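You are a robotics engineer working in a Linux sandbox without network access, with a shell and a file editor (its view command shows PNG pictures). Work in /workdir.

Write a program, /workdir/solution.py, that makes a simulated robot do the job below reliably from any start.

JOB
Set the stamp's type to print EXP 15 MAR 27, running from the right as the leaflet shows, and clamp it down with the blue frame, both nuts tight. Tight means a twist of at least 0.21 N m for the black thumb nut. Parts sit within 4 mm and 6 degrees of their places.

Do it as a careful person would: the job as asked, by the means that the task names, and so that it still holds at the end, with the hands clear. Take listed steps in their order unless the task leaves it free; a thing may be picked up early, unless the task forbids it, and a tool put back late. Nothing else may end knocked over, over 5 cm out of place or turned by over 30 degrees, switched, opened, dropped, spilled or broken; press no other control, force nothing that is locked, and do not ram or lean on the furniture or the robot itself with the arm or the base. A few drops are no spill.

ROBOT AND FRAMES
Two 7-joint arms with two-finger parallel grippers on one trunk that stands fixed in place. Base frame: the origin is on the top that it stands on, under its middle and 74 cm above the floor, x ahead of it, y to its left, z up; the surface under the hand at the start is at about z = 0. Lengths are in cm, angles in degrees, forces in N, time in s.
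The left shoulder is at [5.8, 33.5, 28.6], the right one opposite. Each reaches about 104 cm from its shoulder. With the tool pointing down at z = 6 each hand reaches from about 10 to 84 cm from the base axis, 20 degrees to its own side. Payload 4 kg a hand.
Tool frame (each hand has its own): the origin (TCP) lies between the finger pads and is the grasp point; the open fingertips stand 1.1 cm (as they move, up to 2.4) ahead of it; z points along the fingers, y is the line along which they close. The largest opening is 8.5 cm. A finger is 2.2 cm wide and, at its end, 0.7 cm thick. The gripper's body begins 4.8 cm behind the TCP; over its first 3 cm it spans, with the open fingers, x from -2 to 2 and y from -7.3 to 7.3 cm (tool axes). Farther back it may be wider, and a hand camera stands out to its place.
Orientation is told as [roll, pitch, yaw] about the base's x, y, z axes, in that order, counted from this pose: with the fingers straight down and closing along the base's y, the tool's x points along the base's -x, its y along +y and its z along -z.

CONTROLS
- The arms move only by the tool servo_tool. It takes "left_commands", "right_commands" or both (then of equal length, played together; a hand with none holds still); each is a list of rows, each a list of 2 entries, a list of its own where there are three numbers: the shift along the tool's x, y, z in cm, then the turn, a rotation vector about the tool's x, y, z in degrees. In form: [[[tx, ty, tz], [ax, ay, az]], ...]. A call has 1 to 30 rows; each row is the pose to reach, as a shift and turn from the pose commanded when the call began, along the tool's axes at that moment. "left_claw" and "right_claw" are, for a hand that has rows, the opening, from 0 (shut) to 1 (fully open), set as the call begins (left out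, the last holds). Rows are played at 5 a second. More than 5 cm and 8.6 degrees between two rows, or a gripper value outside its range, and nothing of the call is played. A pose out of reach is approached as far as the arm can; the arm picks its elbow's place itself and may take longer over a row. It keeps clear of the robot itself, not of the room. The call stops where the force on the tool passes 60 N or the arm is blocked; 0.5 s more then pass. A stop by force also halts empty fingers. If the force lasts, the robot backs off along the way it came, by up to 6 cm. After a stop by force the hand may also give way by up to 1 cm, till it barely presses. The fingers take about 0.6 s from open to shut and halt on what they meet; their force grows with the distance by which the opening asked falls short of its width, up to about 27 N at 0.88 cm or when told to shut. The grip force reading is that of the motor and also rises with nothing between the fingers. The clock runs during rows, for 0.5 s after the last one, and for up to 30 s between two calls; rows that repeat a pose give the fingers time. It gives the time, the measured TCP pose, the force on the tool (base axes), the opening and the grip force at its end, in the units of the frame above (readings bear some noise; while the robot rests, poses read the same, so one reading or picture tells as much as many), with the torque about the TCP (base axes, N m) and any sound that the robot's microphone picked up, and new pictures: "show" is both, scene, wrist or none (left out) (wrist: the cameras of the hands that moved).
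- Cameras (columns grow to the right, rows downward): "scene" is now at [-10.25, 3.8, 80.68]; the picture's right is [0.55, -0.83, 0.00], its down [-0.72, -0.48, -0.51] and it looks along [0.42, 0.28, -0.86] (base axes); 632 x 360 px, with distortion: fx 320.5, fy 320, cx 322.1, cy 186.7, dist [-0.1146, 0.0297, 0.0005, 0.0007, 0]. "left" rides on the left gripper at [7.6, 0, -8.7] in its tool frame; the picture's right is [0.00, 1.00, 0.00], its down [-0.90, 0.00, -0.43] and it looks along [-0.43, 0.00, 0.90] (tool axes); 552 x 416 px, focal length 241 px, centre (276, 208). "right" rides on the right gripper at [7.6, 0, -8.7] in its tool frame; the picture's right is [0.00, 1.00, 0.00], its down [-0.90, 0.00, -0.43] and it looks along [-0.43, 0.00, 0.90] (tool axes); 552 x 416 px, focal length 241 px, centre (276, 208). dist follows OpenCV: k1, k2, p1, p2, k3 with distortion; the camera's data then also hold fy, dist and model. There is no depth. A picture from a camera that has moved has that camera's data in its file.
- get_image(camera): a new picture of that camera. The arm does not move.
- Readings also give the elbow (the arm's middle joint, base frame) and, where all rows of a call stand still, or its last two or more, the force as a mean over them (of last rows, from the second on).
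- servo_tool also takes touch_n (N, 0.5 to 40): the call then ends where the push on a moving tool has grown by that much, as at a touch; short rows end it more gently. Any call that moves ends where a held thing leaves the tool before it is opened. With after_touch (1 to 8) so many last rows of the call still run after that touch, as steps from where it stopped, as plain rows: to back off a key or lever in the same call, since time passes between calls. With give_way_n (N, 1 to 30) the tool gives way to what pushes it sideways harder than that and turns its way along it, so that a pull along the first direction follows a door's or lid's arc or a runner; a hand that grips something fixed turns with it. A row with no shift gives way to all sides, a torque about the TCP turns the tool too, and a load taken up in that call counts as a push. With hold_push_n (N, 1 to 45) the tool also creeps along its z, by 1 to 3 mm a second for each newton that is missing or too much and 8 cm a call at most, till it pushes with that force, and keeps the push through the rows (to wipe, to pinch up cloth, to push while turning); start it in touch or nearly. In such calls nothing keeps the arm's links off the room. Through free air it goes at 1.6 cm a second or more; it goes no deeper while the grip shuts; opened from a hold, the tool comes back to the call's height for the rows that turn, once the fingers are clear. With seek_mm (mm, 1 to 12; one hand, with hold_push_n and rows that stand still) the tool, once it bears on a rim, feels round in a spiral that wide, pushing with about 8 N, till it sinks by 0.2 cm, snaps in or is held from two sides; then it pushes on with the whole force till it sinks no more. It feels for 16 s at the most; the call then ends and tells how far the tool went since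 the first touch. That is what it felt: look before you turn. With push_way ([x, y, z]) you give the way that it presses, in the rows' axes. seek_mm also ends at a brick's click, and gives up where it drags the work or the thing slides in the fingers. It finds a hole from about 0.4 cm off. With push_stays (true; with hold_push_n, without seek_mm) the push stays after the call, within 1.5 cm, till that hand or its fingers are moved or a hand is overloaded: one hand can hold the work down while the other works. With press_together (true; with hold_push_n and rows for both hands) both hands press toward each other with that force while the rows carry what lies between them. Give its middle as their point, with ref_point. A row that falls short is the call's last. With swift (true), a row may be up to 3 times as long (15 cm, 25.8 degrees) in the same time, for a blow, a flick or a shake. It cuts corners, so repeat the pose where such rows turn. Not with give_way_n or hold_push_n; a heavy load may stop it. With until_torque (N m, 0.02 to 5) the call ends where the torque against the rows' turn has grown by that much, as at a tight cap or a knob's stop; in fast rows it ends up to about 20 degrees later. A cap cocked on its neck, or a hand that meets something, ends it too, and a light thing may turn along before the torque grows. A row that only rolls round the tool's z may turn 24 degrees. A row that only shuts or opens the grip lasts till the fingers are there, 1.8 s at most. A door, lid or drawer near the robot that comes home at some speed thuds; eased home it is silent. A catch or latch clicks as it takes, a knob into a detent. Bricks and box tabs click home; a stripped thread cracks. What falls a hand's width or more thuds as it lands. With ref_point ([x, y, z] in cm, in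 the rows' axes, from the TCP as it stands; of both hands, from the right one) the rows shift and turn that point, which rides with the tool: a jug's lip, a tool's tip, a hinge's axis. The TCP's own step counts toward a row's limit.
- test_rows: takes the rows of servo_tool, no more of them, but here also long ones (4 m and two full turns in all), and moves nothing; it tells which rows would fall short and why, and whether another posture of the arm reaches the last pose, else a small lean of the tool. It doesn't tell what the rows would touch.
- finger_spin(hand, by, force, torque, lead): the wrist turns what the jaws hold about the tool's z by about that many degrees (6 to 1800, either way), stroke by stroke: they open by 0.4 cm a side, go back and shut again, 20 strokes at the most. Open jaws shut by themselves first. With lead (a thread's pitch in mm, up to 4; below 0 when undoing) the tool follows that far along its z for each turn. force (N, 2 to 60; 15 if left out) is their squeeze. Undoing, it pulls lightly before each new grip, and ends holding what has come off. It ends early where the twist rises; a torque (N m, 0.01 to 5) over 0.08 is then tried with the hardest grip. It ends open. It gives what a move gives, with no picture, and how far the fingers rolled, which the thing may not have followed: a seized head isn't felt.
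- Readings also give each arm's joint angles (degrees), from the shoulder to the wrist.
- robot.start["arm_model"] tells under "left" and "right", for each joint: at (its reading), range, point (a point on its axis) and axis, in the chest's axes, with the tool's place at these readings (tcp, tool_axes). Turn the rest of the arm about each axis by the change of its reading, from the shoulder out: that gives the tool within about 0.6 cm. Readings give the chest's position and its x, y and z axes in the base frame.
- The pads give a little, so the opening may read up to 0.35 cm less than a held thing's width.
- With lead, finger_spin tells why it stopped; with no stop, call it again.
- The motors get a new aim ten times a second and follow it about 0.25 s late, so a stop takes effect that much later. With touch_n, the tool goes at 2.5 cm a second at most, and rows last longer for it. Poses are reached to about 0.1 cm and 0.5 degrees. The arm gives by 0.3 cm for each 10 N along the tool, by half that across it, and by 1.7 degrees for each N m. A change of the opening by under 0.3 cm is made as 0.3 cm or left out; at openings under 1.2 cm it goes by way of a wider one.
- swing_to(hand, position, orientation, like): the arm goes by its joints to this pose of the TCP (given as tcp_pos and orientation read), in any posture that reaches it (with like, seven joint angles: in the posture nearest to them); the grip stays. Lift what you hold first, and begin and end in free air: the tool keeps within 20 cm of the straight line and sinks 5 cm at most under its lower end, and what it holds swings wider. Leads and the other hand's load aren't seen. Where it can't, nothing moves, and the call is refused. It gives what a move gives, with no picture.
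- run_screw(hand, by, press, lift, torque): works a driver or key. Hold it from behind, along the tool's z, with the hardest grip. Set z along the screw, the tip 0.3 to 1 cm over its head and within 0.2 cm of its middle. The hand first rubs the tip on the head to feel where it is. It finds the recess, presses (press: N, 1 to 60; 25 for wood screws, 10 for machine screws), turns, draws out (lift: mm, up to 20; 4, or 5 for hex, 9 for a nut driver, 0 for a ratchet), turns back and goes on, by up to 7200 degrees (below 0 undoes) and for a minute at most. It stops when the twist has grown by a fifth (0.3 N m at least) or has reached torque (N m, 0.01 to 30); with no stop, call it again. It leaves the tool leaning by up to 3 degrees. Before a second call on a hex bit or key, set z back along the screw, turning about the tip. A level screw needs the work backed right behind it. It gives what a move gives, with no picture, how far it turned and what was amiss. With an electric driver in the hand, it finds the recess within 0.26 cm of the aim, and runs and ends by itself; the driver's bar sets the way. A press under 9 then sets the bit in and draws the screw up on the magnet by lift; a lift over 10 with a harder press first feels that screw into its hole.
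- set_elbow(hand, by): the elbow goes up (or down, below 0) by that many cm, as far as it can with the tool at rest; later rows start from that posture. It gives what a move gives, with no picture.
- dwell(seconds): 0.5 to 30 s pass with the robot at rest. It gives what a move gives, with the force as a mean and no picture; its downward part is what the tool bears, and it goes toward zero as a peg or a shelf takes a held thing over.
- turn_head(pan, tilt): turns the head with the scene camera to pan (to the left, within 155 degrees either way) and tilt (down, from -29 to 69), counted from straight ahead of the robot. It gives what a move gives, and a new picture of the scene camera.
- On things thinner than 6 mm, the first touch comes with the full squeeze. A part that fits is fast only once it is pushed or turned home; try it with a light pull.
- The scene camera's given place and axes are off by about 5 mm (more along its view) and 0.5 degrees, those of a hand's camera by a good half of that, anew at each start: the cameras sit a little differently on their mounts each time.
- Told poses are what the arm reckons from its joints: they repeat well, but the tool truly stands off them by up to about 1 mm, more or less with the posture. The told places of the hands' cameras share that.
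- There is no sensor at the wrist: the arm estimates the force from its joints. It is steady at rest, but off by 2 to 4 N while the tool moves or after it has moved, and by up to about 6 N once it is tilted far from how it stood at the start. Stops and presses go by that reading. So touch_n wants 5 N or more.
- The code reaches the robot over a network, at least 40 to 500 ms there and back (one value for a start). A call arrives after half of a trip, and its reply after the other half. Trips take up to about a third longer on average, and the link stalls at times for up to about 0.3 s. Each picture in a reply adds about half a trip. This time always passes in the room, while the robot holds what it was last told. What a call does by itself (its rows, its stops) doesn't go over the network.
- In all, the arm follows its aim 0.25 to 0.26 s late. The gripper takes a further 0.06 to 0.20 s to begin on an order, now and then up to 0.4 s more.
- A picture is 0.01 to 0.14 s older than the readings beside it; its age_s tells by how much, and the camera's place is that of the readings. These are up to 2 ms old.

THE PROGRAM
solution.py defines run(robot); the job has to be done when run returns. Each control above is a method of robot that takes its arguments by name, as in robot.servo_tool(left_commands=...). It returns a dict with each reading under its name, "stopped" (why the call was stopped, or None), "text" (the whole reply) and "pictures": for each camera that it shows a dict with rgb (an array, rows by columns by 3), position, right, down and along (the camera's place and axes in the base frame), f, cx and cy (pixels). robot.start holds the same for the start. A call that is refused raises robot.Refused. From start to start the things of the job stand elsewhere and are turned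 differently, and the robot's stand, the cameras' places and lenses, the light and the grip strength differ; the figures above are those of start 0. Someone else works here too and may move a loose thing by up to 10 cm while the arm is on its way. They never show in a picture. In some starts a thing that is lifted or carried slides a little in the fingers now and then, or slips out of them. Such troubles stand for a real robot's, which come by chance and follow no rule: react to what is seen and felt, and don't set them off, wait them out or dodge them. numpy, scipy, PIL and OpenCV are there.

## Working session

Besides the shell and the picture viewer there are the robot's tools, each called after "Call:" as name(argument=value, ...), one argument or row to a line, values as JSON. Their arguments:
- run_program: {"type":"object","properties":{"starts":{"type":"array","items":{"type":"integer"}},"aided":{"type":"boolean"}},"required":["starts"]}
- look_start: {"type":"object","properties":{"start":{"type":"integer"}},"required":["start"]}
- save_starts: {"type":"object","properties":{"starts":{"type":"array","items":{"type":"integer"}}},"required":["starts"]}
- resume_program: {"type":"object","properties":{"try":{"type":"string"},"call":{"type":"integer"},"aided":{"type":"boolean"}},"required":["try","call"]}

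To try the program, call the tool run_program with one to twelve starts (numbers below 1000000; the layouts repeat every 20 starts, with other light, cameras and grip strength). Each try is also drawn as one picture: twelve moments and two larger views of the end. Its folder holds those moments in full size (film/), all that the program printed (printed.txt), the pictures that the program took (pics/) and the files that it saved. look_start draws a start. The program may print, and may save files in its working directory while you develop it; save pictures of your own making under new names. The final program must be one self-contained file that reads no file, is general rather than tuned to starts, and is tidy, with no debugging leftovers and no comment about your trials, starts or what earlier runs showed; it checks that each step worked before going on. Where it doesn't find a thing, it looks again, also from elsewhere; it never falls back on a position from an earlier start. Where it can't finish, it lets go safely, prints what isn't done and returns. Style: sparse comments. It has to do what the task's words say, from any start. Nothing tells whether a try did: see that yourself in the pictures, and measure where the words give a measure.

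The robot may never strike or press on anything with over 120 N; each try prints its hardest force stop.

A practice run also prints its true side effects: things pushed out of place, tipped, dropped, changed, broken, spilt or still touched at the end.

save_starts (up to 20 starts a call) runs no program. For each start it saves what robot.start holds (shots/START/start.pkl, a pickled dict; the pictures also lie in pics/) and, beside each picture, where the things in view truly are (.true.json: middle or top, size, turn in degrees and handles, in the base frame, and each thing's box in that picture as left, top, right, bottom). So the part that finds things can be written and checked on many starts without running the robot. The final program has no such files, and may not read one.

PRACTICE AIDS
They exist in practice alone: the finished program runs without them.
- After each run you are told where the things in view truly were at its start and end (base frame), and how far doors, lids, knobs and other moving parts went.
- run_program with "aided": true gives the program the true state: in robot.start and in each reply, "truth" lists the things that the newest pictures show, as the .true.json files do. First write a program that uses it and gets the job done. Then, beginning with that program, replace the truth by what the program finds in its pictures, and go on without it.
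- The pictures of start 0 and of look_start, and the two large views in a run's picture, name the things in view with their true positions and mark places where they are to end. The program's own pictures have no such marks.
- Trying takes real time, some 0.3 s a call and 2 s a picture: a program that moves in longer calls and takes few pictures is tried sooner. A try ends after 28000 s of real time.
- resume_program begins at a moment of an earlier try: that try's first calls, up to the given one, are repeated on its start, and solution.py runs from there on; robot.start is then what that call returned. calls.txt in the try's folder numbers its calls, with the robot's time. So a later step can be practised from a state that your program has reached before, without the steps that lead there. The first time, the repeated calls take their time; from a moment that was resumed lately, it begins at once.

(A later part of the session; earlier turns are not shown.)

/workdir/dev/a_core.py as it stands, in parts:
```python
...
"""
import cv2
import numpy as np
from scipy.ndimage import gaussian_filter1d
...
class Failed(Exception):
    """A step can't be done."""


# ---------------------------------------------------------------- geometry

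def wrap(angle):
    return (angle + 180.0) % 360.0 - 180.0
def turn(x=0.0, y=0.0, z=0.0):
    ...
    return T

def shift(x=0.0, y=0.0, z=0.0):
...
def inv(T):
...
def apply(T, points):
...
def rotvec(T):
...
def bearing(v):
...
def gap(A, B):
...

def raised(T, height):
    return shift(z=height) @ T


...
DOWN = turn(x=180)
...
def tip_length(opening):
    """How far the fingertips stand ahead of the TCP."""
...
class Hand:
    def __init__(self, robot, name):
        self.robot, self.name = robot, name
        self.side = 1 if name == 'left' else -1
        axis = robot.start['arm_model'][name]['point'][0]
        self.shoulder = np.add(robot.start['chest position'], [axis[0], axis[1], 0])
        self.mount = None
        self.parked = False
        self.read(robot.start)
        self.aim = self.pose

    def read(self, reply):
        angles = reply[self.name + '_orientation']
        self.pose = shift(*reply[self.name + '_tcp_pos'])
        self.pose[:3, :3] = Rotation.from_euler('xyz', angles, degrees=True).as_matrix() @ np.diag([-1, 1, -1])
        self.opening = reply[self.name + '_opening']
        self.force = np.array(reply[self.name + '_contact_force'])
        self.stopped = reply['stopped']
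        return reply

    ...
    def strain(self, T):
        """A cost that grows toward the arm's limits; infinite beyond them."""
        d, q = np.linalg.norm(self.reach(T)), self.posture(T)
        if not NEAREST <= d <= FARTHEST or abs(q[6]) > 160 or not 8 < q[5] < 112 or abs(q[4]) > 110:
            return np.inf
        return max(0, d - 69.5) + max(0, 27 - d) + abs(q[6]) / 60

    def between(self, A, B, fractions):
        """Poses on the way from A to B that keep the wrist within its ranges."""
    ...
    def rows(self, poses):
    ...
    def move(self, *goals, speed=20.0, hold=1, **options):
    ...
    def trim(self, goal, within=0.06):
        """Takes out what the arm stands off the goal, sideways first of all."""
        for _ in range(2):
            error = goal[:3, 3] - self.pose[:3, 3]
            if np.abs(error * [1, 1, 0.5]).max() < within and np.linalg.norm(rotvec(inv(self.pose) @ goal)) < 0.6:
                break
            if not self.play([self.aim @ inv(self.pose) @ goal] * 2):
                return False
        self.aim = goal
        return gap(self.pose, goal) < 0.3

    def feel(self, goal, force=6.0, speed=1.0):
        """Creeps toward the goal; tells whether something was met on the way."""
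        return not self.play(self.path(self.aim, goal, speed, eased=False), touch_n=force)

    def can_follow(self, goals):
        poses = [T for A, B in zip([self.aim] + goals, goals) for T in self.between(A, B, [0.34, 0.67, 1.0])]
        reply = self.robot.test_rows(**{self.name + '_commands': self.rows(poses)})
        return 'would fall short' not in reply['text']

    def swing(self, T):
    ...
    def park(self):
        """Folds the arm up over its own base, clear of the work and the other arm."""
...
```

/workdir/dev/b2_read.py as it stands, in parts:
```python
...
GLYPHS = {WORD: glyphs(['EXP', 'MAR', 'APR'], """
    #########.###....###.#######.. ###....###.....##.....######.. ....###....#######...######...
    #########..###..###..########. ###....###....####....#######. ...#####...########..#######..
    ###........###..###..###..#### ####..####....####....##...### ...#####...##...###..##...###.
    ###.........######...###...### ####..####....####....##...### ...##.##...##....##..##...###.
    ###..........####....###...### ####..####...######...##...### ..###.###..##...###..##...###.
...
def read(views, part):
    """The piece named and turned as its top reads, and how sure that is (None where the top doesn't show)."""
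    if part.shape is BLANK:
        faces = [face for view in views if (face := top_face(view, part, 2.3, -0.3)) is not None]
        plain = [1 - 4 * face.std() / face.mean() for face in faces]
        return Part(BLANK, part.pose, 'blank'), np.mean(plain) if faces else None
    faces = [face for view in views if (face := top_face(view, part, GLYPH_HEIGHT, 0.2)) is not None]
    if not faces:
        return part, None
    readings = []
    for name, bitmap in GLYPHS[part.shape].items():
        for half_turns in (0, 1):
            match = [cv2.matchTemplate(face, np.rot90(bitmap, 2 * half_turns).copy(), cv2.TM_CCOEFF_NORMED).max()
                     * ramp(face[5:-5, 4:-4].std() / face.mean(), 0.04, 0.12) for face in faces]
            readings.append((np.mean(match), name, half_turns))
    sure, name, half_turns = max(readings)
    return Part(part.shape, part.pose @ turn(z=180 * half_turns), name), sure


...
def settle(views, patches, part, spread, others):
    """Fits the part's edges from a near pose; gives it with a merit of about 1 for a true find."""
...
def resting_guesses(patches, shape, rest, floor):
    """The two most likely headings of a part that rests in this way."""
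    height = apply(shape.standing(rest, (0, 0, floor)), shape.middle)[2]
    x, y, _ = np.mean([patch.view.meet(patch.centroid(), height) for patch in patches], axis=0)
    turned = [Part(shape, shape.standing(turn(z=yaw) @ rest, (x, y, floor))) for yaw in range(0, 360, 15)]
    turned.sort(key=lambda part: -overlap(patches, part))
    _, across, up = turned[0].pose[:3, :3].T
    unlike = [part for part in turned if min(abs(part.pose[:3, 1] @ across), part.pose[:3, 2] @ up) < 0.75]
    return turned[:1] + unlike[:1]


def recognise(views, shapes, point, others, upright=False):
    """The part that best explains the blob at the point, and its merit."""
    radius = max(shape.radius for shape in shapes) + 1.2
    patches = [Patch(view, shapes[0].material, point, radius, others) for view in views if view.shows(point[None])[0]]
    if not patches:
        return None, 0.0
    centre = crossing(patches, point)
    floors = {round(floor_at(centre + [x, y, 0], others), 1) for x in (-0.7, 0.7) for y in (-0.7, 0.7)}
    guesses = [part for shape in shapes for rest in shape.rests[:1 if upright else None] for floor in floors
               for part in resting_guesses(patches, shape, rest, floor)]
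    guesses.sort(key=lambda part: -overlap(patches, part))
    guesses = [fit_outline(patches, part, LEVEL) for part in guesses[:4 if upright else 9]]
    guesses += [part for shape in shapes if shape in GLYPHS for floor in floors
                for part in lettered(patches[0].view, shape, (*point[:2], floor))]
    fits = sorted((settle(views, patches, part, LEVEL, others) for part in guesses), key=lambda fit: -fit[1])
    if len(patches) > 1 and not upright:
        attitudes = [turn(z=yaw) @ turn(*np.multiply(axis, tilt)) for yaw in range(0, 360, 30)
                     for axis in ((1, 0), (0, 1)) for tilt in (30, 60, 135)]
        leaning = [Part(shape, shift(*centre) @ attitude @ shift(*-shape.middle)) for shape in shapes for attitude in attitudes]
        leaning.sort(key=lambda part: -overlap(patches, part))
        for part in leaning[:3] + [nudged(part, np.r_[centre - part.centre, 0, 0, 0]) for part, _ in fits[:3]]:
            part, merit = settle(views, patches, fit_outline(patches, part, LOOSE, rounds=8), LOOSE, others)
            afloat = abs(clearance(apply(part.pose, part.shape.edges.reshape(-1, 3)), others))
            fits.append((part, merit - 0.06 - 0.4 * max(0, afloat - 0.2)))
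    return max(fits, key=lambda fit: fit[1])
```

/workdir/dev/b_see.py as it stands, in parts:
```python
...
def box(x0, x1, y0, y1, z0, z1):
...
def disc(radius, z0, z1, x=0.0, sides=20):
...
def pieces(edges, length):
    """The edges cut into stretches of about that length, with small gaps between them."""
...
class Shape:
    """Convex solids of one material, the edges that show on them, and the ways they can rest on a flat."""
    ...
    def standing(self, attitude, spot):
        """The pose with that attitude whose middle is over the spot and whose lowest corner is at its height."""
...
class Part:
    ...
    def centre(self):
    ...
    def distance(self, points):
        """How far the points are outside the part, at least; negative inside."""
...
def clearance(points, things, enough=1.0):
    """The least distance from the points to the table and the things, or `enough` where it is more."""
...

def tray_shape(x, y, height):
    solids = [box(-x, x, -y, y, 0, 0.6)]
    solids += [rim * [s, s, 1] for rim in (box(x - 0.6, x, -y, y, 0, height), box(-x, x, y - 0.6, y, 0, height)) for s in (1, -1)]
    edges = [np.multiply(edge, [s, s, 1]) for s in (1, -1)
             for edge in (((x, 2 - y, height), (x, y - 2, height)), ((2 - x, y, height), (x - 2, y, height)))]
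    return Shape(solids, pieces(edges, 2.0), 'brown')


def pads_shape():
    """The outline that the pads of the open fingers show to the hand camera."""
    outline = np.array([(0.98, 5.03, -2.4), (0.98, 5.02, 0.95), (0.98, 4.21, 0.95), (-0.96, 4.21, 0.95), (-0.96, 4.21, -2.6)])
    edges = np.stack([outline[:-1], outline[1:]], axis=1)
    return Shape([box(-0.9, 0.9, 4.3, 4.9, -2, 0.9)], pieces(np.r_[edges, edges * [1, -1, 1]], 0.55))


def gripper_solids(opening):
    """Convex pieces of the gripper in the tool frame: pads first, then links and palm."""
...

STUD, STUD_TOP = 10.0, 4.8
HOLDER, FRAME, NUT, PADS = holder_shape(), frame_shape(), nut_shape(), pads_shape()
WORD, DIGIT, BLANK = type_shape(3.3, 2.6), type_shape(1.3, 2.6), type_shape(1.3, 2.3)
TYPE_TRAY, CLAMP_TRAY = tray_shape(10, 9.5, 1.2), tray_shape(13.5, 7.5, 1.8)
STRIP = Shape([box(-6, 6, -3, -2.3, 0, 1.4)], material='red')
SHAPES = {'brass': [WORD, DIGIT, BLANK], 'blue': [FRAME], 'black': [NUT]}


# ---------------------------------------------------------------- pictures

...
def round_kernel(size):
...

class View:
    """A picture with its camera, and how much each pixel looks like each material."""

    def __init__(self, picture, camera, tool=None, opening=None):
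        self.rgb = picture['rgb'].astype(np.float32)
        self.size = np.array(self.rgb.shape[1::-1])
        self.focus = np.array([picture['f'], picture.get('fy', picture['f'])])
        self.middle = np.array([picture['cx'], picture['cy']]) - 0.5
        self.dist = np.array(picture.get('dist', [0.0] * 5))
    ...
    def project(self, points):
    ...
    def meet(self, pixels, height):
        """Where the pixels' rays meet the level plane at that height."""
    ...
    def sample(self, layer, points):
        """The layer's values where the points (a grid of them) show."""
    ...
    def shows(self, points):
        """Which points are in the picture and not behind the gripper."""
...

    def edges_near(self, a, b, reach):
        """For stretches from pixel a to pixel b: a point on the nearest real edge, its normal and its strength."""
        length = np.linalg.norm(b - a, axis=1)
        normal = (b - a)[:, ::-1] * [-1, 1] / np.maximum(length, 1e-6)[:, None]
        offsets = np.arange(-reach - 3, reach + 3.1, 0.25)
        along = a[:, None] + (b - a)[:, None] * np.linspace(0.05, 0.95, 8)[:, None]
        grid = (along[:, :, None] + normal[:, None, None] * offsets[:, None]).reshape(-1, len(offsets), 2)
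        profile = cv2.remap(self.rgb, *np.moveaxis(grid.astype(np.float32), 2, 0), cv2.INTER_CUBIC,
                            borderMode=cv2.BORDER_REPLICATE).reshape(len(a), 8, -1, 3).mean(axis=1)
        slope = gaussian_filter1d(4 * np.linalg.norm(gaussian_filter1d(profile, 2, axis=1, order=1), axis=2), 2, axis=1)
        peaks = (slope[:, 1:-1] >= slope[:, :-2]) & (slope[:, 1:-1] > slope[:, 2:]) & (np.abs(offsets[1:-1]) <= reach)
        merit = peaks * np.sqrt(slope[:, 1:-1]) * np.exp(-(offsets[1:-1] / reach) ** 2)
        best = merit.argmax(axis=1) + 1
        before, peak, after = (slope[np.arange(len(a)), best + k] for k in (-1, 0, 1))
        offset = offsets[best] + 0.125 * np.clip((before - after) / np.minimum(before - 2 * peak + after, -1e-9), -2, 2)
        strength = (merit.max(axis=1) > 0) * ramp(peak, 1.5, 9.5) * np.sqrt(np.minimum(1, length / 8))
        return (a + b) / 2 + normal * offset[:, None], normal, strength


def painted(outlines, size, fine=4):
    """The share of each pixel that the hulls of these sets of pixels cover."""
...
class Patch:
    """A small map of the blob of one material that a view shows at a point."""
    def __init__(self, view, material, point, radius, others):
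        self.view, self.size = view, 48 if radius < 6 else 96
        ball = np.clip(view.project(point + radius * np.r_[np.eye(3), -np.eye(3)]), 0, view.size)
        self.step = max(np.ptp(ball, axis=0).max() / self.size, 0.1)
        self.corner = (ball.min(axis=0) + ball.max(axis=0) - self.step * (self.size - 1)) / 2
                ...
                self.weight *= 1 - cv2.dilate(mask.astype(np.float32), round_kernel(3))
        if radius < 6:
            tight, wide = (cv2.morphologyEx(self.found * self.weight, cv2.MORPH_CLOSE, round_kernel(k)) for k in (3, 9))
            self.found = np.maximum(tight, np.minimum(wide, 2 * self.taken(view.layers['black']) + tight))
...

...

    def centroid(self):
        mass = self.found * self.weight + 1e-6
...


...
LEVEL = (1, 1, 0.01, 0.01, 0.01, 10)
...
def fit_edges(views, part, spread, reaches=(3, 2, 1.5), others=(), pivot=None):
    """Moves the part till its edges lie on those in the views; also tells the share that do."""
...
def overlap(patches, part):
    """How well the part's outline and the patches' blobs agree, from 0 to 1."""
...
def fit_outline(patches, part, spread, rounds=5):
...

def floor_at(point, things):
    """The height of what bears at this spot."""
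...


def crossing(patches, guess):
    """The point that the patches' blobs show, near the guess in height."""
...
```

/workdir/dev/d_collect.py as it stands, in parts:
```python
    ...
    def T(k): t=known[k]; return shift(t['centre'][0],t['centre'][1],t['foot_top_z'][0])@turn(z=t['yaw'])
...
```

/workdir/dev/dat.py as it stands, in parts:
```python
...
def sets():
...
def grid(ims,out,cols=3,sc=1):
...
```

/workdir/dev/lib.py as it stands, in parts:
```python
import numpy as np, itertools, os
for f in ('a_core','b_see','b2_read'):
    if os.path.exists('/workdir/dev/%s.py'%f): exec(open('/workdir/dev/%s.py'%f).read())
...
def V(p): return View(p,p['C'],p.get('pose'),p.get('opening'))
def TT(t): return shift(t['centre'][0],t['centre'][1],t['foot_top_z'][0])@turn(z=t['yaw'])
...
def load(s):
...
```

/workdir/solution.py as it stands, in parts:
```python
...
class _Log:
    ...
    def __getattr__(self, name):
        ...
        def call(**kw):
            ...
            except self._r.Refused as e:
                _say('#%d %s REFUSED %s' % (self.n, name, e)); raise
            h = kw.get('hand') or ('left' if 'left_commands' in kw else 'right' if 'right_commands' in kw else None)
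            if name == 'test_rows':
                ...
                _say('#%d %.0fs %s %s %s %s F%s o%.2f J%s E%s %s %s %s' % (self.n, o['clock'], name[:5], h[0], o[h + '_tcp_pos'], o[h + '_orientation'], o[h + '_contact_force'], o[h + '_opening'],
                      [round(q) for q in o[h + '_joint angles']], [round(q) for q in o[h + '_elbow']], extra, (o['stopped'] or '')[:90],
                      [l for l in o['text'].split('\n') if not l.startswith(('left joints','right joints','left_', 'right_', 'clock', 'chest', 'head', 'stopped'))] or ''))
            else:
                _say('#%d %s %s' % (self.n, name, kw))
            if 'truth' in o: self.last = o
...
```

View /tmp/m.png

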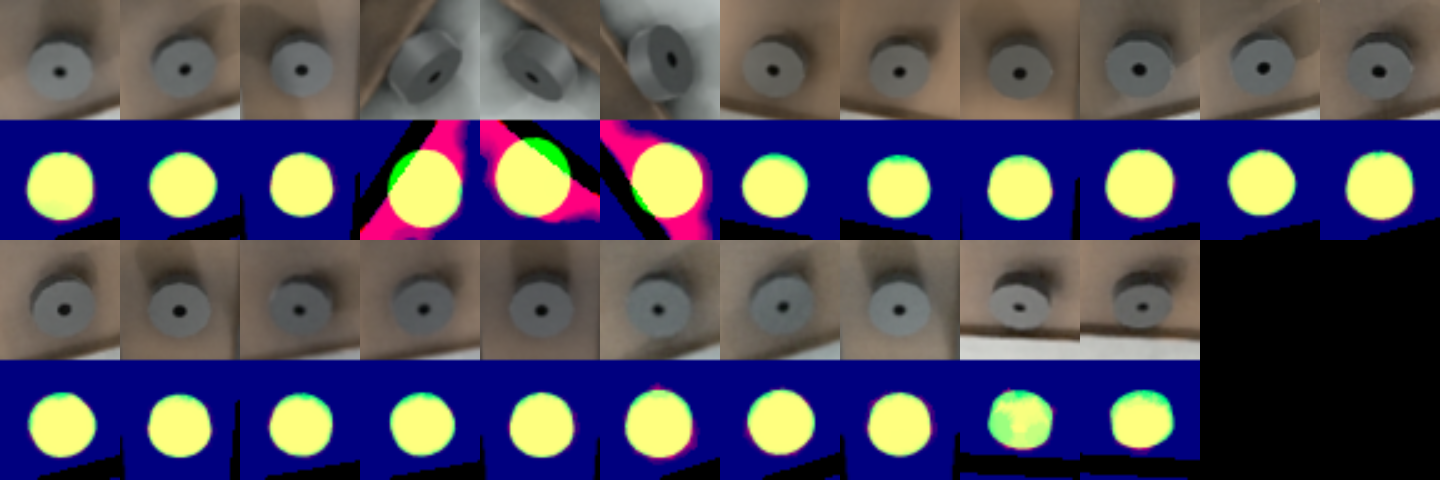

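```bash
cd /workdir/dev; python - <<'E'
s=open('b_see.py').read()
s=s.replace('''    def edges_near(self''','''    def blobs(self, materials, height, least, known=()):
        """The blobs of these materials, of at least that area, that the known parts don't explain."""
        mask = (np.max([self.layers[material] for material in materials], axis=0) * self.clear > 0.45).astype(np.uint8)
        if known:
            covered = painted([self.project(solid) for part in known for solid in part.solids], self.size, fine=1)
            mask[cv2.dilate(covered, round_kernel(5)) > 0] = 0
        outlines = cv2.findContours(cv2.morphologyEx(mask, cv2.MORPH_CLOSE, round_kernel(3)), cv2.RETR_EXTERNAL, cv2.CHAIN_APPROX_NONE)[0]
        blobs = [Blob(self.meet(outline[:, 0], height)) for outline in outlines if len(outline) > 5]
        return [blob for blob in blobs if blob.area >= least]

    def edges_near(self''')
s=s.replace('''class View:''','''class Blob:
    def __init__(self, outline):
        self.outline = outline
        self.area = cv2.contourArea(np.float32(outline[:, :2]))
        (x, y), (a, b), angle = cv2.minAreaRect(np.float32(outline[:, :2]))
        self.centre, self.length, self.width = np.array([x, y, outline[0, 2]]), max(a, b), min(a, b)
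        self.pose = shift(x, y) @ turn(z=angle + 90 * (b > a))


class View:''')
open('b_see.py','w').write(s)
E
cat > t13.py <<'E'
from lib import *
for s in sets():
    D=load(s); p=D[3]; v=V(p); T=p['truth']; L=T['date stamp leaflet']
    f=apply(TT(L),[[-21,-9.65,0],[21,-9.65,0]])
    print(s,'holder',T['type holder']['centre'],T['type holder']['yaw'],'tt',T['type tray']['centre'],T['type tray']['yaw'],'ct',T['clamp tray']['centre'],T['clamp tray']['yaw'],'fr',T['clamp frame']['centre'],'leaf',f[:,:2].round(0).tolist())
    for m,h,a in((['red'],1,.5),(['blue'],2,2),(['brown','blue'],1,60)):
        print('   ',m,' '.join('(%.1f %.1f %.0fx%.1f h%.0f x0=%.0f)'%(*b.centre[:2],b.length,b.width,bearing(b.pose[:,0]),b.outline[:,0].min()) for b in v.blobs(m,h,a) if b.centre[0]<80 and abs(b.centre[1])<70))
ims=[]
for s in (20,24,33):
    p=[p for p in load(s) if p['tag']=='frame'][0]; v=V(p); P=Part(FRAME,TT(p['truth']['clamp frame'])); P,q=fit_edges([v],P,LEVEL,(6,3,2))
    g=np.array([[(x,y,0) for x in np.arange(-15,15,.04)] for y in np.arange(7,-10,-.04)]); im=255*(v.sample(v.rgb,apply(P.pose,g))/255)**.6
    im[::25,::5]=255; im[::5,::25]=255; ims.append(im); print(q)
grid(ims,'/tmp/m.png',2)
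E
python t13.py
```

```text
21 holder [25.0, -4.2, 2.4] -90.0 tt [29.4, 23.0, 0.6] -90.0 ct [27.4, -29.2, 0.9] -89.0 fr [27.4, -26.7, 2.1] leaf [[49.0, 12.0], [48.0, -30.0]]
    ['red'] (21.6 -4.6 11x1.0 h90 x0=21) (51.2 1.5 8x0.9 h75 x0=50)
    ['blue'] (26.9 -26.9 23x4.3 h2 x0=15) (51.0 -26.4 4x3.3 h164 x0=49) (51.4 -13.2 4x3.3 h87 x0=50) (50.9 -5.1 3x2.6 h53 x0=50) (54.5 7.4 3x2.3 h90 x0=53)
    ['brown', 'blue'] (28.4 22.4 19x18.1 h90 x0=19) (26.7 -29.3 26x14.6 h2 x0=13)
20 holder [25.0, 15.8, 2.4] -90.0 tt [27.0, 41.3, 0.6] -90.0 ct [23.6, -8.6, 0.9] -103.0 fr [24.2, -6.2, 2.1] leaf [[45.0, 36.0], [47.0, -6.0]]
    ['red'] (22.6 17.1 12x1.3 h90 x0=22)
    ['blue'] (24.3 -4.8 23x4.2 h167 x0=13) (49.4 21.1 3x1.9 h59 x0=49) (50.3 12.8 3x2.0 h3 x0=49) (51.1 0.6 3x2.0 h180 x0=50) (51.9 34.7 3x2.2 h89 x0=51)
    ['brown', 'blue'] (27.1 42.3 20x18.7 h89 x0=18) (23.6 -7.2 26x14.5 h167 x0=10)Traceback (most recent call last):
  File "/workdir/dev/t13.py", line 5, in <module>
    print(s,'holder',T['type holder']['centre'],T['type holder']['yaw'],'tt',T['type tray']['centre'],T['type tray']['yaw'],'ct',T['clamp tray']['centre'],T['clamp tray']['yaw'],'fr',T['clamp frame']['centre'],'leaf',f[:,:2].round(0).tolist())
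                                                                                                                                 ~^^^^^^^^^^^^^^
KeyError: 'clamp tray'
```

View /tmp/m.png

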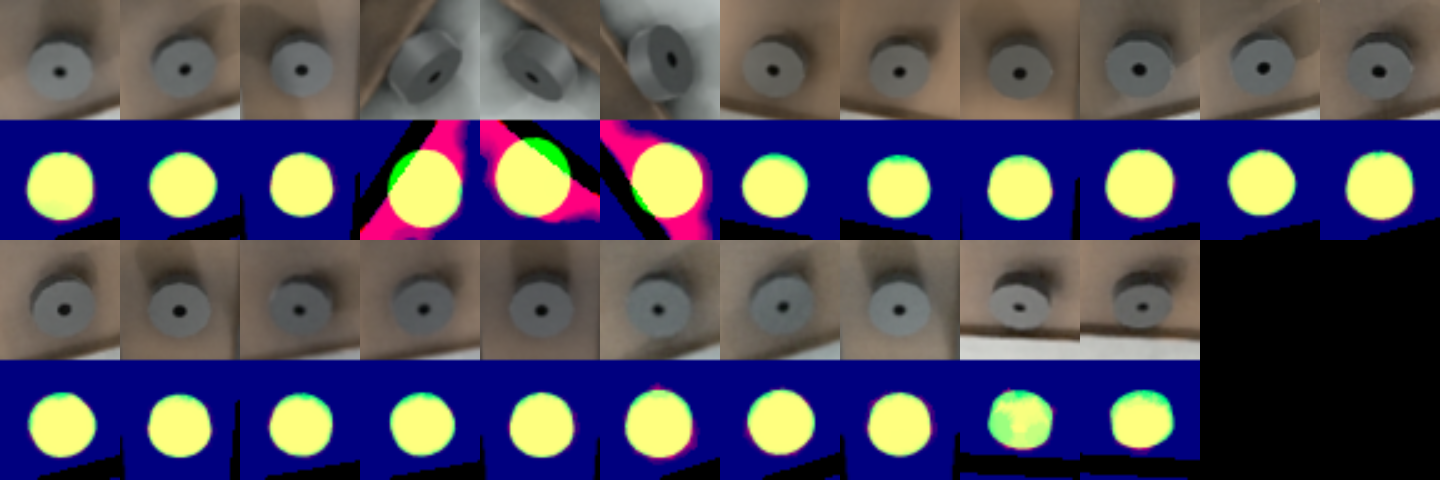

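```bash
cd /workdir/dev; sed -i "s/T=p\['truth'\]; L=/T=[q for q in D if q['tag']=='frame'][0]['truth']; L=/" t13.py; python t13.py
```

```text
21 holder [25.0, -4.2, 2.4] -90.0 tt [29.4, 23.0, 0.6] -90.0 ct [27.4, -29.2, 0.9] -89.0 fr [27.4, -26.7, 2.1] leaf [[49.0, 12.0], [48.0, -30.0]]
    ['red'] (21.6 -4.6 11x1.0 h90 x0=21) (51.2 1.5 8x0.9 h75 x0=50)
    ['blue'] (26.9 -26.9 23x4.3 h2 x0=15) (51.0 -26.4 4x3.3 h164 x0=49) (51.4 -13.2 4x3.3 h87 x0=50) (50.9 -5.1 3x2.6 h53 x0=50) (54.5 7.4 3x2.3 h90 x0=53)
    ['brown', 'blue'] (28.4 22.4 19x18.1 h90 x0=19) (26.7 -29.3 26x14.6 h2 x0=13)
20 holder [25.0, 15.8, 2.4] -90.0 tt [27.0, 41.3, 0.6] -90.0 ct [23.6, -8.6, 0.9] -103.0 fr [24.2, -6.2, 2.1] leaf [[45.0, 36.0], [47.0, -6.0]]
    ['red'] (22.6 17.1 12x1.3 h90 x0=22)
    ['blue'] (24.3 -4.8 23x4.2 h167 x0=13) (49.4 21.1 3x1.9 h59 x0=49) (50.3 12.8 3x2.0 h3 x0=49) (51.1 0.6 3x2.0 h180 x0=50) (51.9 34.7 3x2.2 h89 x0=51)
    ['brown', 'blue'] (27.1 42.3 20x18.7 h89 x0=18) (23.6 -7.2 26x14.5 h167 x0=10)
24 holder [21.5, -10.6, 2.4] -178.0 tt [30.0, 23.3, 0.6] -86.0 ct [27.3, -27.8, 0.9] -95.0 fr [27.5, -25.3, 2.1] leaf [[48.0, 23.0], [45.0, -19.0]]
    ['red'] (21.6 -7.1 10x0.4 h1 x0=16)
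    ['blue'] (27.5 -24.5 24x4.2 h175 x0=16) (49.7 -14.2 3x1.9 h167 x0=48) (50.6 -1.9 3x1.5 h180 x0=49) (51.0 6.8 3x1.7 h32 x0=50) (55.4 19.3 3x1.9 h89 x0=54)
    ['brown', 'blue'] (30.5 24.0 20x18.8 h93 x0=21) (27.0 -26.8 27x14.6 h175 x0=13)
27 holder [25.0, 5.8, 2.4] -90.0 tt [29.5, 32.4, 0.6] -88.0 ct [22.1, -19.0, 0.9] -92.0 fr [22.2, -16.5, 2.1] leaf [[46.0, 34.0], [48.0, -8.0]]
    ['red'] (22.5 5.1 12x1.1 h90 x0=22) (50.2 23.7 8x0.9 h81 x0=49)
    ['blue'] (22.6 -17.4 23x4.2 h179 x0=11) (51.1 16.7 3x2.3 h89 x0=50) (51.9 8.1 3x3.0 h3 x0=50) (53.2 30.4 4x2.4 h89 x0=52) (52.9 -4.2 4x2.6 h8 x0=51)
    ['brown', 'blue'] (22.2 -20.0 27x15.0 h179 x0=9) (29.4 31.9 20x18.9 h93 x0=20)
33 holder [25.0, 15.8, 2.4] -90.0 tt [28.8, 43.3, 0.6] -84.0 ct [22.5, -8.6, 0.9] -78.0 fr [22.0, -6.1, 2.1] leaf [[40.0, 28.0], [43.0, -14.0]]
    ['red'] (23.0 15.3 12x1.3 h90 x0=22) (44.8 17.8 8x0.7 h83 x0=44)
    ['blue'] (22.7 -6.7 23x4.1 h13 x0=11) (45.2 11.1 3x1.8 h52 x0=45) (46.6 2.6 3x2.0 h1 x0=45) (47.1 24.3 3x2.3 h128 x0=46) (47.6 -9.3 3x3.0 h96 x0=46)
    ['brown', 'blue'] (23.1 -9.2 27x15.0 h12 x0=9) (29.1 42.6 20x19.2 h96 x0=20)
35 holder [21.7, -3.0, 2.4] -172.0 tt [22.0, 31.3, 0.6] -90.0 ct [23.2, -18.6, 0.9] -88.0 fr [23.1, -16.1, 2.1] leaf [[44.0, 22.0], [41.0, -19.0]]
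    ['red'] (20.6 -0.7 12x0.6 h8 x0=15) (46.7 13.9 4x0.6 h73 x0=46)
    ['blue'] (22.3 -16.7 23x4.3 h1 x0=11) (44.6 -16.2 3x2.3 h176 x0=43) (45.6 -3.1 3x3.0 h82 x0=44) (45.6 4.9 3x2.1 h60 x0=45) (49.6 18.2 3x2.5 h95 x0=48)
    ['brown', 'blue'] (21.5 31.1 20x19.0 h89 x0=12) (22.1 -19.2 27x15.1 h1 x0=9)
36 holder [25.0, -14.2, 2.4] -90.0 tt [27.0, 11.3, 0.6] -90.0 ct [26.5, -38.6, 0.9] -95.0 fr [26.7, -36.1, 2.1] leaf [[42.0, 13.0], [44.0, -29.0]]
    ['red'] (21.8 -14.2 12x1.3 h90 x0=21) (45.5 3.0 7x0.6 h80 x0=45)
    ['blue'] (26.3 -35.8 23x4.4 h176 x0=15) (45.9 -3.8 3x2.0 h67 x0=45) (46.7 -12.4 3x2.0 h177 x0=45) (47.4 -24.7 3x2.4 h1 x0=46) (48.4 9.3 3x2.1 h90 x0=47)
    ['brown', 'blue'] (26.2 11.7 20x18.5 h90 x0=17) (25.9 -38.2 27x14.9 h175 x0=13)
0.8166490078353241
0.8243969473492254
0.7950440052314386
```

View /tmp/m.png

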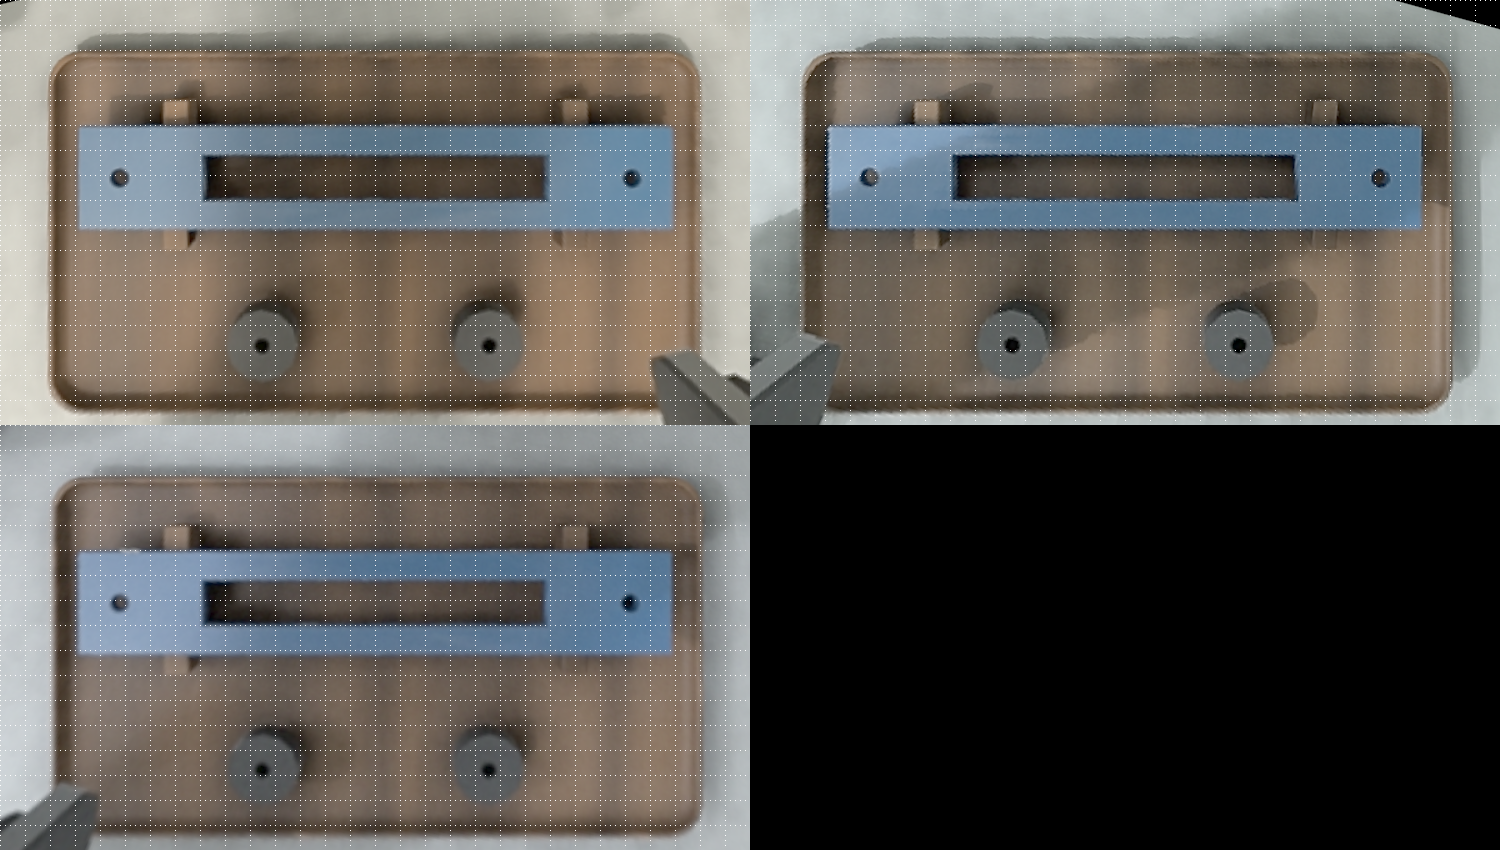

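```bash
cd /workdir/dev; python - <<'E'
s=open('a_core.py').read()
s=s.replace('''import cv2
''','''from collections import namedtuple
from functools import lru_cache
from itertools import product

import cv2
''',1)
s=s.replace('''    """A step can't be done."""
''','''    """A step can't be done."""


class Mishap(Exception):
    """A part isn't where it should be, in the hand or on the table."""
''')
s=s.replace('''def raised(T, height):
    return shift(z=height) @ T
''','''def angle(A, B):
    return np.linalg.norm(rotvec(inv(A) @ B))


def tilt(T):
    return np.degrees(np.arccos(np.clip(T[2, 2], -1, 1)))


def raised(T, height):
    return shift(z=height) @ T


def over(T, height):
    """The tool pose at that height, or higher, from which open fingers come down to T."""
    way = np.array([0, 0, 1.0]) - T[2, 1] * T[:3, 1]
    return shift(*(way * max(0, height - T[2, 3]) / way[2])) @ T
''')
s=s.replace("np.linalg.norm(rotvec(inv(self.pose) @ goal)) < 0.6","angle(self.pose, goal) < 0.6")
s=s.replace('''        self.mount = None
''','''        self.mount, self.mount_support = None, 0.0
''')
s=s.replace('''    def feel(self''','''    def look(self):
        return self.read(self.robot.servo_tool(**{self.name + '_commands': self.rows([self.aim])}, show='wrist'))

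    def feel(self''')
s=s.replace('''        """A cost that grows toward the arm's limits; infinite beyond them."""
''','''        """A cost that grows toward the arm's limits; infinite beyond them."""
''')
open('a_core.py','w').write(s)
s=open('b_see.py').read()
a=s.index('def tray_shape'); b=s.index('def pads_shape')
s=s[:a]+'''def tray_shape(x, y, fittings=()):
    rims = [rim * [s, s, 1] for rim in (box(x - 0.6, x, -y, y, 0, 1.2), box(-x, x, y - 0.6, y, 0, 1.2)) for s in (1, -1)]
    edges = [np.multiply(edge, [s, s, 1]) for s in (1, -1)
             for edge in (((x, 2 - y, 1.2), (x, y - 2, 1.2)), ((2 - x, y, 1.2), (x - 2, y, 1.2)))]
    return Shape([box(-x, x, -y, y, 0, 0.6), *rims, *fittings], pieces(edges, 2.0), 'brown')


'''+s[b:]
s=s.replace("TYPE_TRAY, CLAMP_TRAY = tray_shape(10, 9.5, 1.2), tray_shape(13.5, 7.5, 1.8)\nSTRIP = Shape([box(-6, 6, -3, -2.3, 0, 1.4)], material='red')\n",
 "TYPE_TRAY = tray_shape(10, 9.5)\nCLAMP_TRAY = tray_shape(13.5, 7.5, [box(x - 0.5, x + 0.5, -0.5, 5.5, 0, 1.8) for x in (-8, 8)])\n")
s=s.replace("STUD, STUD_TOP = 10.0, 4.8\n","STUD, STUD_TOP = 10.0, 4.8\nSLOT_END, SLOT_FLOOR, FRAME_SEAT, NUT_SEAT, THREAD_START = 6.7, 1.4, 2.6, 3.1, 3.7\n")
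a=s.index('def floor_at'); b=s.index('def crossing')
s=s[:a]+'''def floors_under(points, things):
    """The heights of the surfaces that lie under a fair share of the points."""
    columns = np.stack(np.broadcast_arrays(points[:, :1], points[:, 1:2], np.arange(0, 4.1, 0.1)), axis=2)
    tops = np.zeros(len(points), int)
    for thing in things:
        if np.linalg.norm(points - thing.centre, axis=1).min() < thing.shape.radius:
            tops = np.maximum(tops, ((thing.distance(columns) < 0.03) * np.arange(columns.shape[1])).max(axis=1))
    counts = np.bincount(tops)
    return [0.1 * k for k in np.argsort(-counts)[:3] if counts[k] > 0.04 * len(points)]


'''+s[b:]
s=s.replace('''    def centroid(self):''','''    def footprint(self, height):
        return self.view.meet(self.pixels[::2, ::2][(self.found * self.weight)[::2, ::2] > 0.5], height)

    def centroid(self):''')
s=s.replace('''        if radius < 6:
            tight''','''        if radius < 6:
            tight''')
s=s.replace('''    def edges_near(self''','''    def overlooks(self, point, margin):
        """Whether the picture shows the point steeply from above, with some of its surroundings."""
        sight = self.eye - point
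        around = point + margin * np.array([(1, 0, 0), (-1, 0, 0), (0, 1, 0), (0, -1, 0)])
        return sight[2] > 0.72 * np.linalg.norm(sight) and self.shows(around).all()

    def edges_near(self''')
open('b_see.py','w').write(s)
s=open('b2_read.py').read()
s=s.replace('''    if not patches:
        return None, 0.0
    centre = crossing(patches, point)
    floors = {round(floor_at(centre + [x, y, 0], others), 1) for x in (-0.7, 0.7) for y in (-0.7, 0.7)}
    guesses = [part for shape in shapes for rest in shape.rests[:1 if upright else None] for floor in floors
''','''    patches = [patch for patch in patches if (patch.found * patch.weight > 0.5).sum() > 30]
    if not patches:
        return None, 0.0
    centre = crossing(patches, point)
    floors = floors_under(np.vstack([patch.footprint(centre[2]) for patch in patches]), others)
    guesses = [part for shape in shapes for rest in shape.rests for floor in floors
''')
s=s.replace("def recognise(views, shapes, point, others, upright=False):","def recognise(views, shapes, point, others):")
s=s.replace("guesses[:4 if upright else 9]","guesses[:9]").replace("if len(patches) > 1 and not upright:","if len(patches) > 1:")
s=s.replace('''    return turned[:1] + unlike[:1]
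''','''    slides = [shift(x=share * shape.radius) for share in (0, -0.15, 0.15, -0.3, 0.3, -0.45, 0.45)]
    return [max((part.at(part.pose @ slide) for slide in slides), key=lambda slid: overlap(patches, slid))
            for part in turned[:1] + unlike[:1]]
''')
s=s.replace('''        return Part(BLANK, part.pose, 'blank'), np.mean(plain) if faces else None
''','''        sure = np.mean(plain) if faces else None
        return Part(BLANK, part.pose, 'blank' if faces and sure > 0.4 else None), sure
''')
s=s.replace('''    return Part(part.shape, part.pose @ turn(z=180 * half_turns), name), sure
''','''    if sure < 0.65:
        return Part(part.shape, part.pose), sure
    return Part(part.shape, part.pose @ turn(z=180 * half_turns), name), sure
''')
s+='''

def calibrated_mount(picture, told):
    """The hand camera's pose on the tool, from where it sees the open pads; and how well those fit."""
    view, fits = View(picture, told), []
    for offset in sorted(product((0, -0.35, 0.35), repeat=3), key=lambda offset: np.abs(offset).sum()):
        pads, _ = fit_edges([view], Part(PADS, shift(*offset)), [0.3] * 6, (10, 6, 4, 3, 2, 1.5), pivot=view.eye)
        fits.append(fit_edges([view], Part(PADS, shift(*pads.pose[:3, 3])), [0.3] * 6, (4, 3, 2, 1.5, 1.5), pivot=view.eye))
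        if fits[-1][1] > 0.78:
            break
    pads, support = max(fits, key=lambda fit: fit[1])
    return inv(pads.pose) @ told if support > 0.65 else told, support


def told_camera(picture):
    camera = shift(*picture['position'])
    camera[:3, :3] = Rotation.from_matrix(np.transpose([picture['right'], picture['down'], picture['along']])).as_matrix()
    return camera
'''
open('b2_read.py','w').write(s)
E
cat > c_plan.py <<'E'


# ---------------------------------------------------------------- grips and plans

TRAVEL, CARRY = 8.7, 6.0  # heights of the empty hand's TCP and of a carried part's lowest corner
Grip = namedtuple('Grip', 'pose width cost')
Plan = namedtuple('Plan', 'hand grip goal opening')


def grip_at(tips, width, cost):
    """The grip whose shut fingertips have this pose in the part's frame."""
    return Grip(tips @ DOWN @ shift(z=-tip_length(width)), width, cost)


def top_grips(shape):
    """Grips from above that leave room to put the part into its place."""
    grips = []
    for lean, flip in product(range(-24, 25, 3), (0, 180)):
        cos, sin = np.cos(np.radians(lean)), np.sin(np.radians(lean))
        attitude, corner = turn(y=-lean) @ turn(z=flip), 1.1 * abs(sin)
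        if shape is FRAME:
            grips += [grip_at(shift(x, 0, z + corner * (z > 0)) @ attitude, 4.0, abs(lean) + abs(x) + 10 * (z + 0.3))
                      for x in (0, -4, 4) for z in (-0.3, 0.12)]
        elif shape is NUT:
            grips += [grip_at(turn(z=yaw) @ shift(z=0.35 + corner) @ attitude, 2.75, abs(lean)) for yaw in (0, 45, 90, 135)]
        else:
            # The pads must not overhang toward the piece that was set before.
            x = min(0, shape.size[0] / 2 - 0.15 - 1.1 * cos - 1.45 * max(0, -sin / cos))
            grips.append(grip_at(shift(x, 0, 1.45 + corner) @ attitude, 1.6, abs(lean)))
    return grips


def faces(shape):
    """Pairs of opposite faces: their middle, with y from one to the other, and how far apart they are."""
    width, _, height = shape.size
    if shape is FRAME:
        return [(shift(x, 0, 0.25), 4.0) for x in (0, -5, 5)]
    if shape is NUT:
        return [(shift(z=0.9) @ turn(z=yaw), 2.75) for yaw in (0, 45, 90, 135)] + [(shift(z=0.7) @ turn(x=90), 1.4)]
    return [(shift(z=0.6 + height / 2), 1.6), (shift(z=0.6), 2.2),
            (shift(z=height / 2) @ turn(z=90), width), (shift(z=height / 2) @ turn(x=90), height)]


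def workable(T):
    return T[2, 2] < -0.45 and abs(T[2, 1]) < 0.55


@lru_cache(maxsize=None)
def hand_points(opening):
    """Points all over the gripper, its camera and the wrist, in the tool frame."""
    solids = gripper_solids(opening) + [box(2, 10.8, -4.6, 4.6, -13, -7.3), disc(4.6, -26, -8.6, sides=8), disc(7, -37, -26, sides=8)]
    points = list(solids)
    for k, solid in enumerate(solids):
        pairs = {tuple(sorted(pair)) for face in ConvexHull(solid).simplices for pair in zip(face, np.roll(face, 1))}
        points.append(pieces(solid[np.array(list(pairs))], 0.9 if k < 4 else 5.0).reshape(-1, 3))
    return np.vstack(points)


def finger_room(T, width, things, margin):
    """How much wider than the part the fingers can open at this pose."""
    room = 0.0
    for slack in (0.3, 1.4, 2.8, 4.0):
        if clearance(apply(T, hand_points(round(width + slack, 1))), things) < margin:
            break
        room = slack
    return room


def turning_grips(part, attitude, things, margin):
    """Grips that suit the part both as it lies and when it is set down in that attitude."""
    shape, grips = part.shape, []
    own, set_down = [Part(shape, shift(z=50))], shape.standing(attitude, (0, 0, 0))
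    holds = sorted(product((0.8, 0.5, 0.25, 0.0, -0.2), (0, -0.5, 0.5)), key=lambda hold: abs(hold[1]) / 3 - hold[0])
    for (face, width), lean, flip in product(faces(shape), np.arange(0, 360, 7.5), (0, 180)):
        centred = face @ turn(y=lean) @ turn(z=flip)
        ends = [pose @ centred @ DOWN for pose in (part.pose, set_down)]
        if not all(map(workable, ends)):
            continue
        shut = hand_points(round(width + 0.3, 1))
        for depth, side in holds:
            cost = 10 * (0.8 - depth) + 3 * abs(side) + sum(tilt(T @ DOWN) ** 2 for T in ends) / 800
            grip = grip_at(centred @ shift(side, 0, -depth), width, cost)
            if (apply(set_down @ grip.pose, shut)[:, 2].min() > 0.2 and clearance(apply(own[0].pose @ grip.pose, shut), own) > 0.08
                    and finger_room(part.pose @ grip.pose, width, things, margin) > 1):
                grips.append(grip)
                break
    return grips


def lifted(part, grip, height=CARRY):
    """The tool pose that holds the part at carrying height over this place."""
    T = part.pose @ grip.pose
    return raised(T, max(height - apply(part.pose, part.shape.corners)[:, 2].min(), TRAVEL - T[2, 3], 1.5))


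def effort(hand, T):
    return max(hand.strain(T), hand.strain(over(T, TRAVEL + 1))) if workable(T) else np.inf


def plans(hands, busy, part, grips, goals, things, margin=0.1):
    """Ways to move the part to one of the goals (pairs of a pose and a cost), the easiest first."""
    takes = []
    for grip in grips:
        T = part.pose @ grip.pose
        efforts = [(effort(hand, T) + 3 * (hand is not busy), hand) for hand in hands]
        if min(cost for cost, _ in efforts) < np.inf and (room := finger_room(T, grip.width, things, margin)) > 1:
            takes += [(cost + grip.cost + 8 / room, hand, grip, min(room, 2.8)) for cost, hand in efforts if cost < np.inf]
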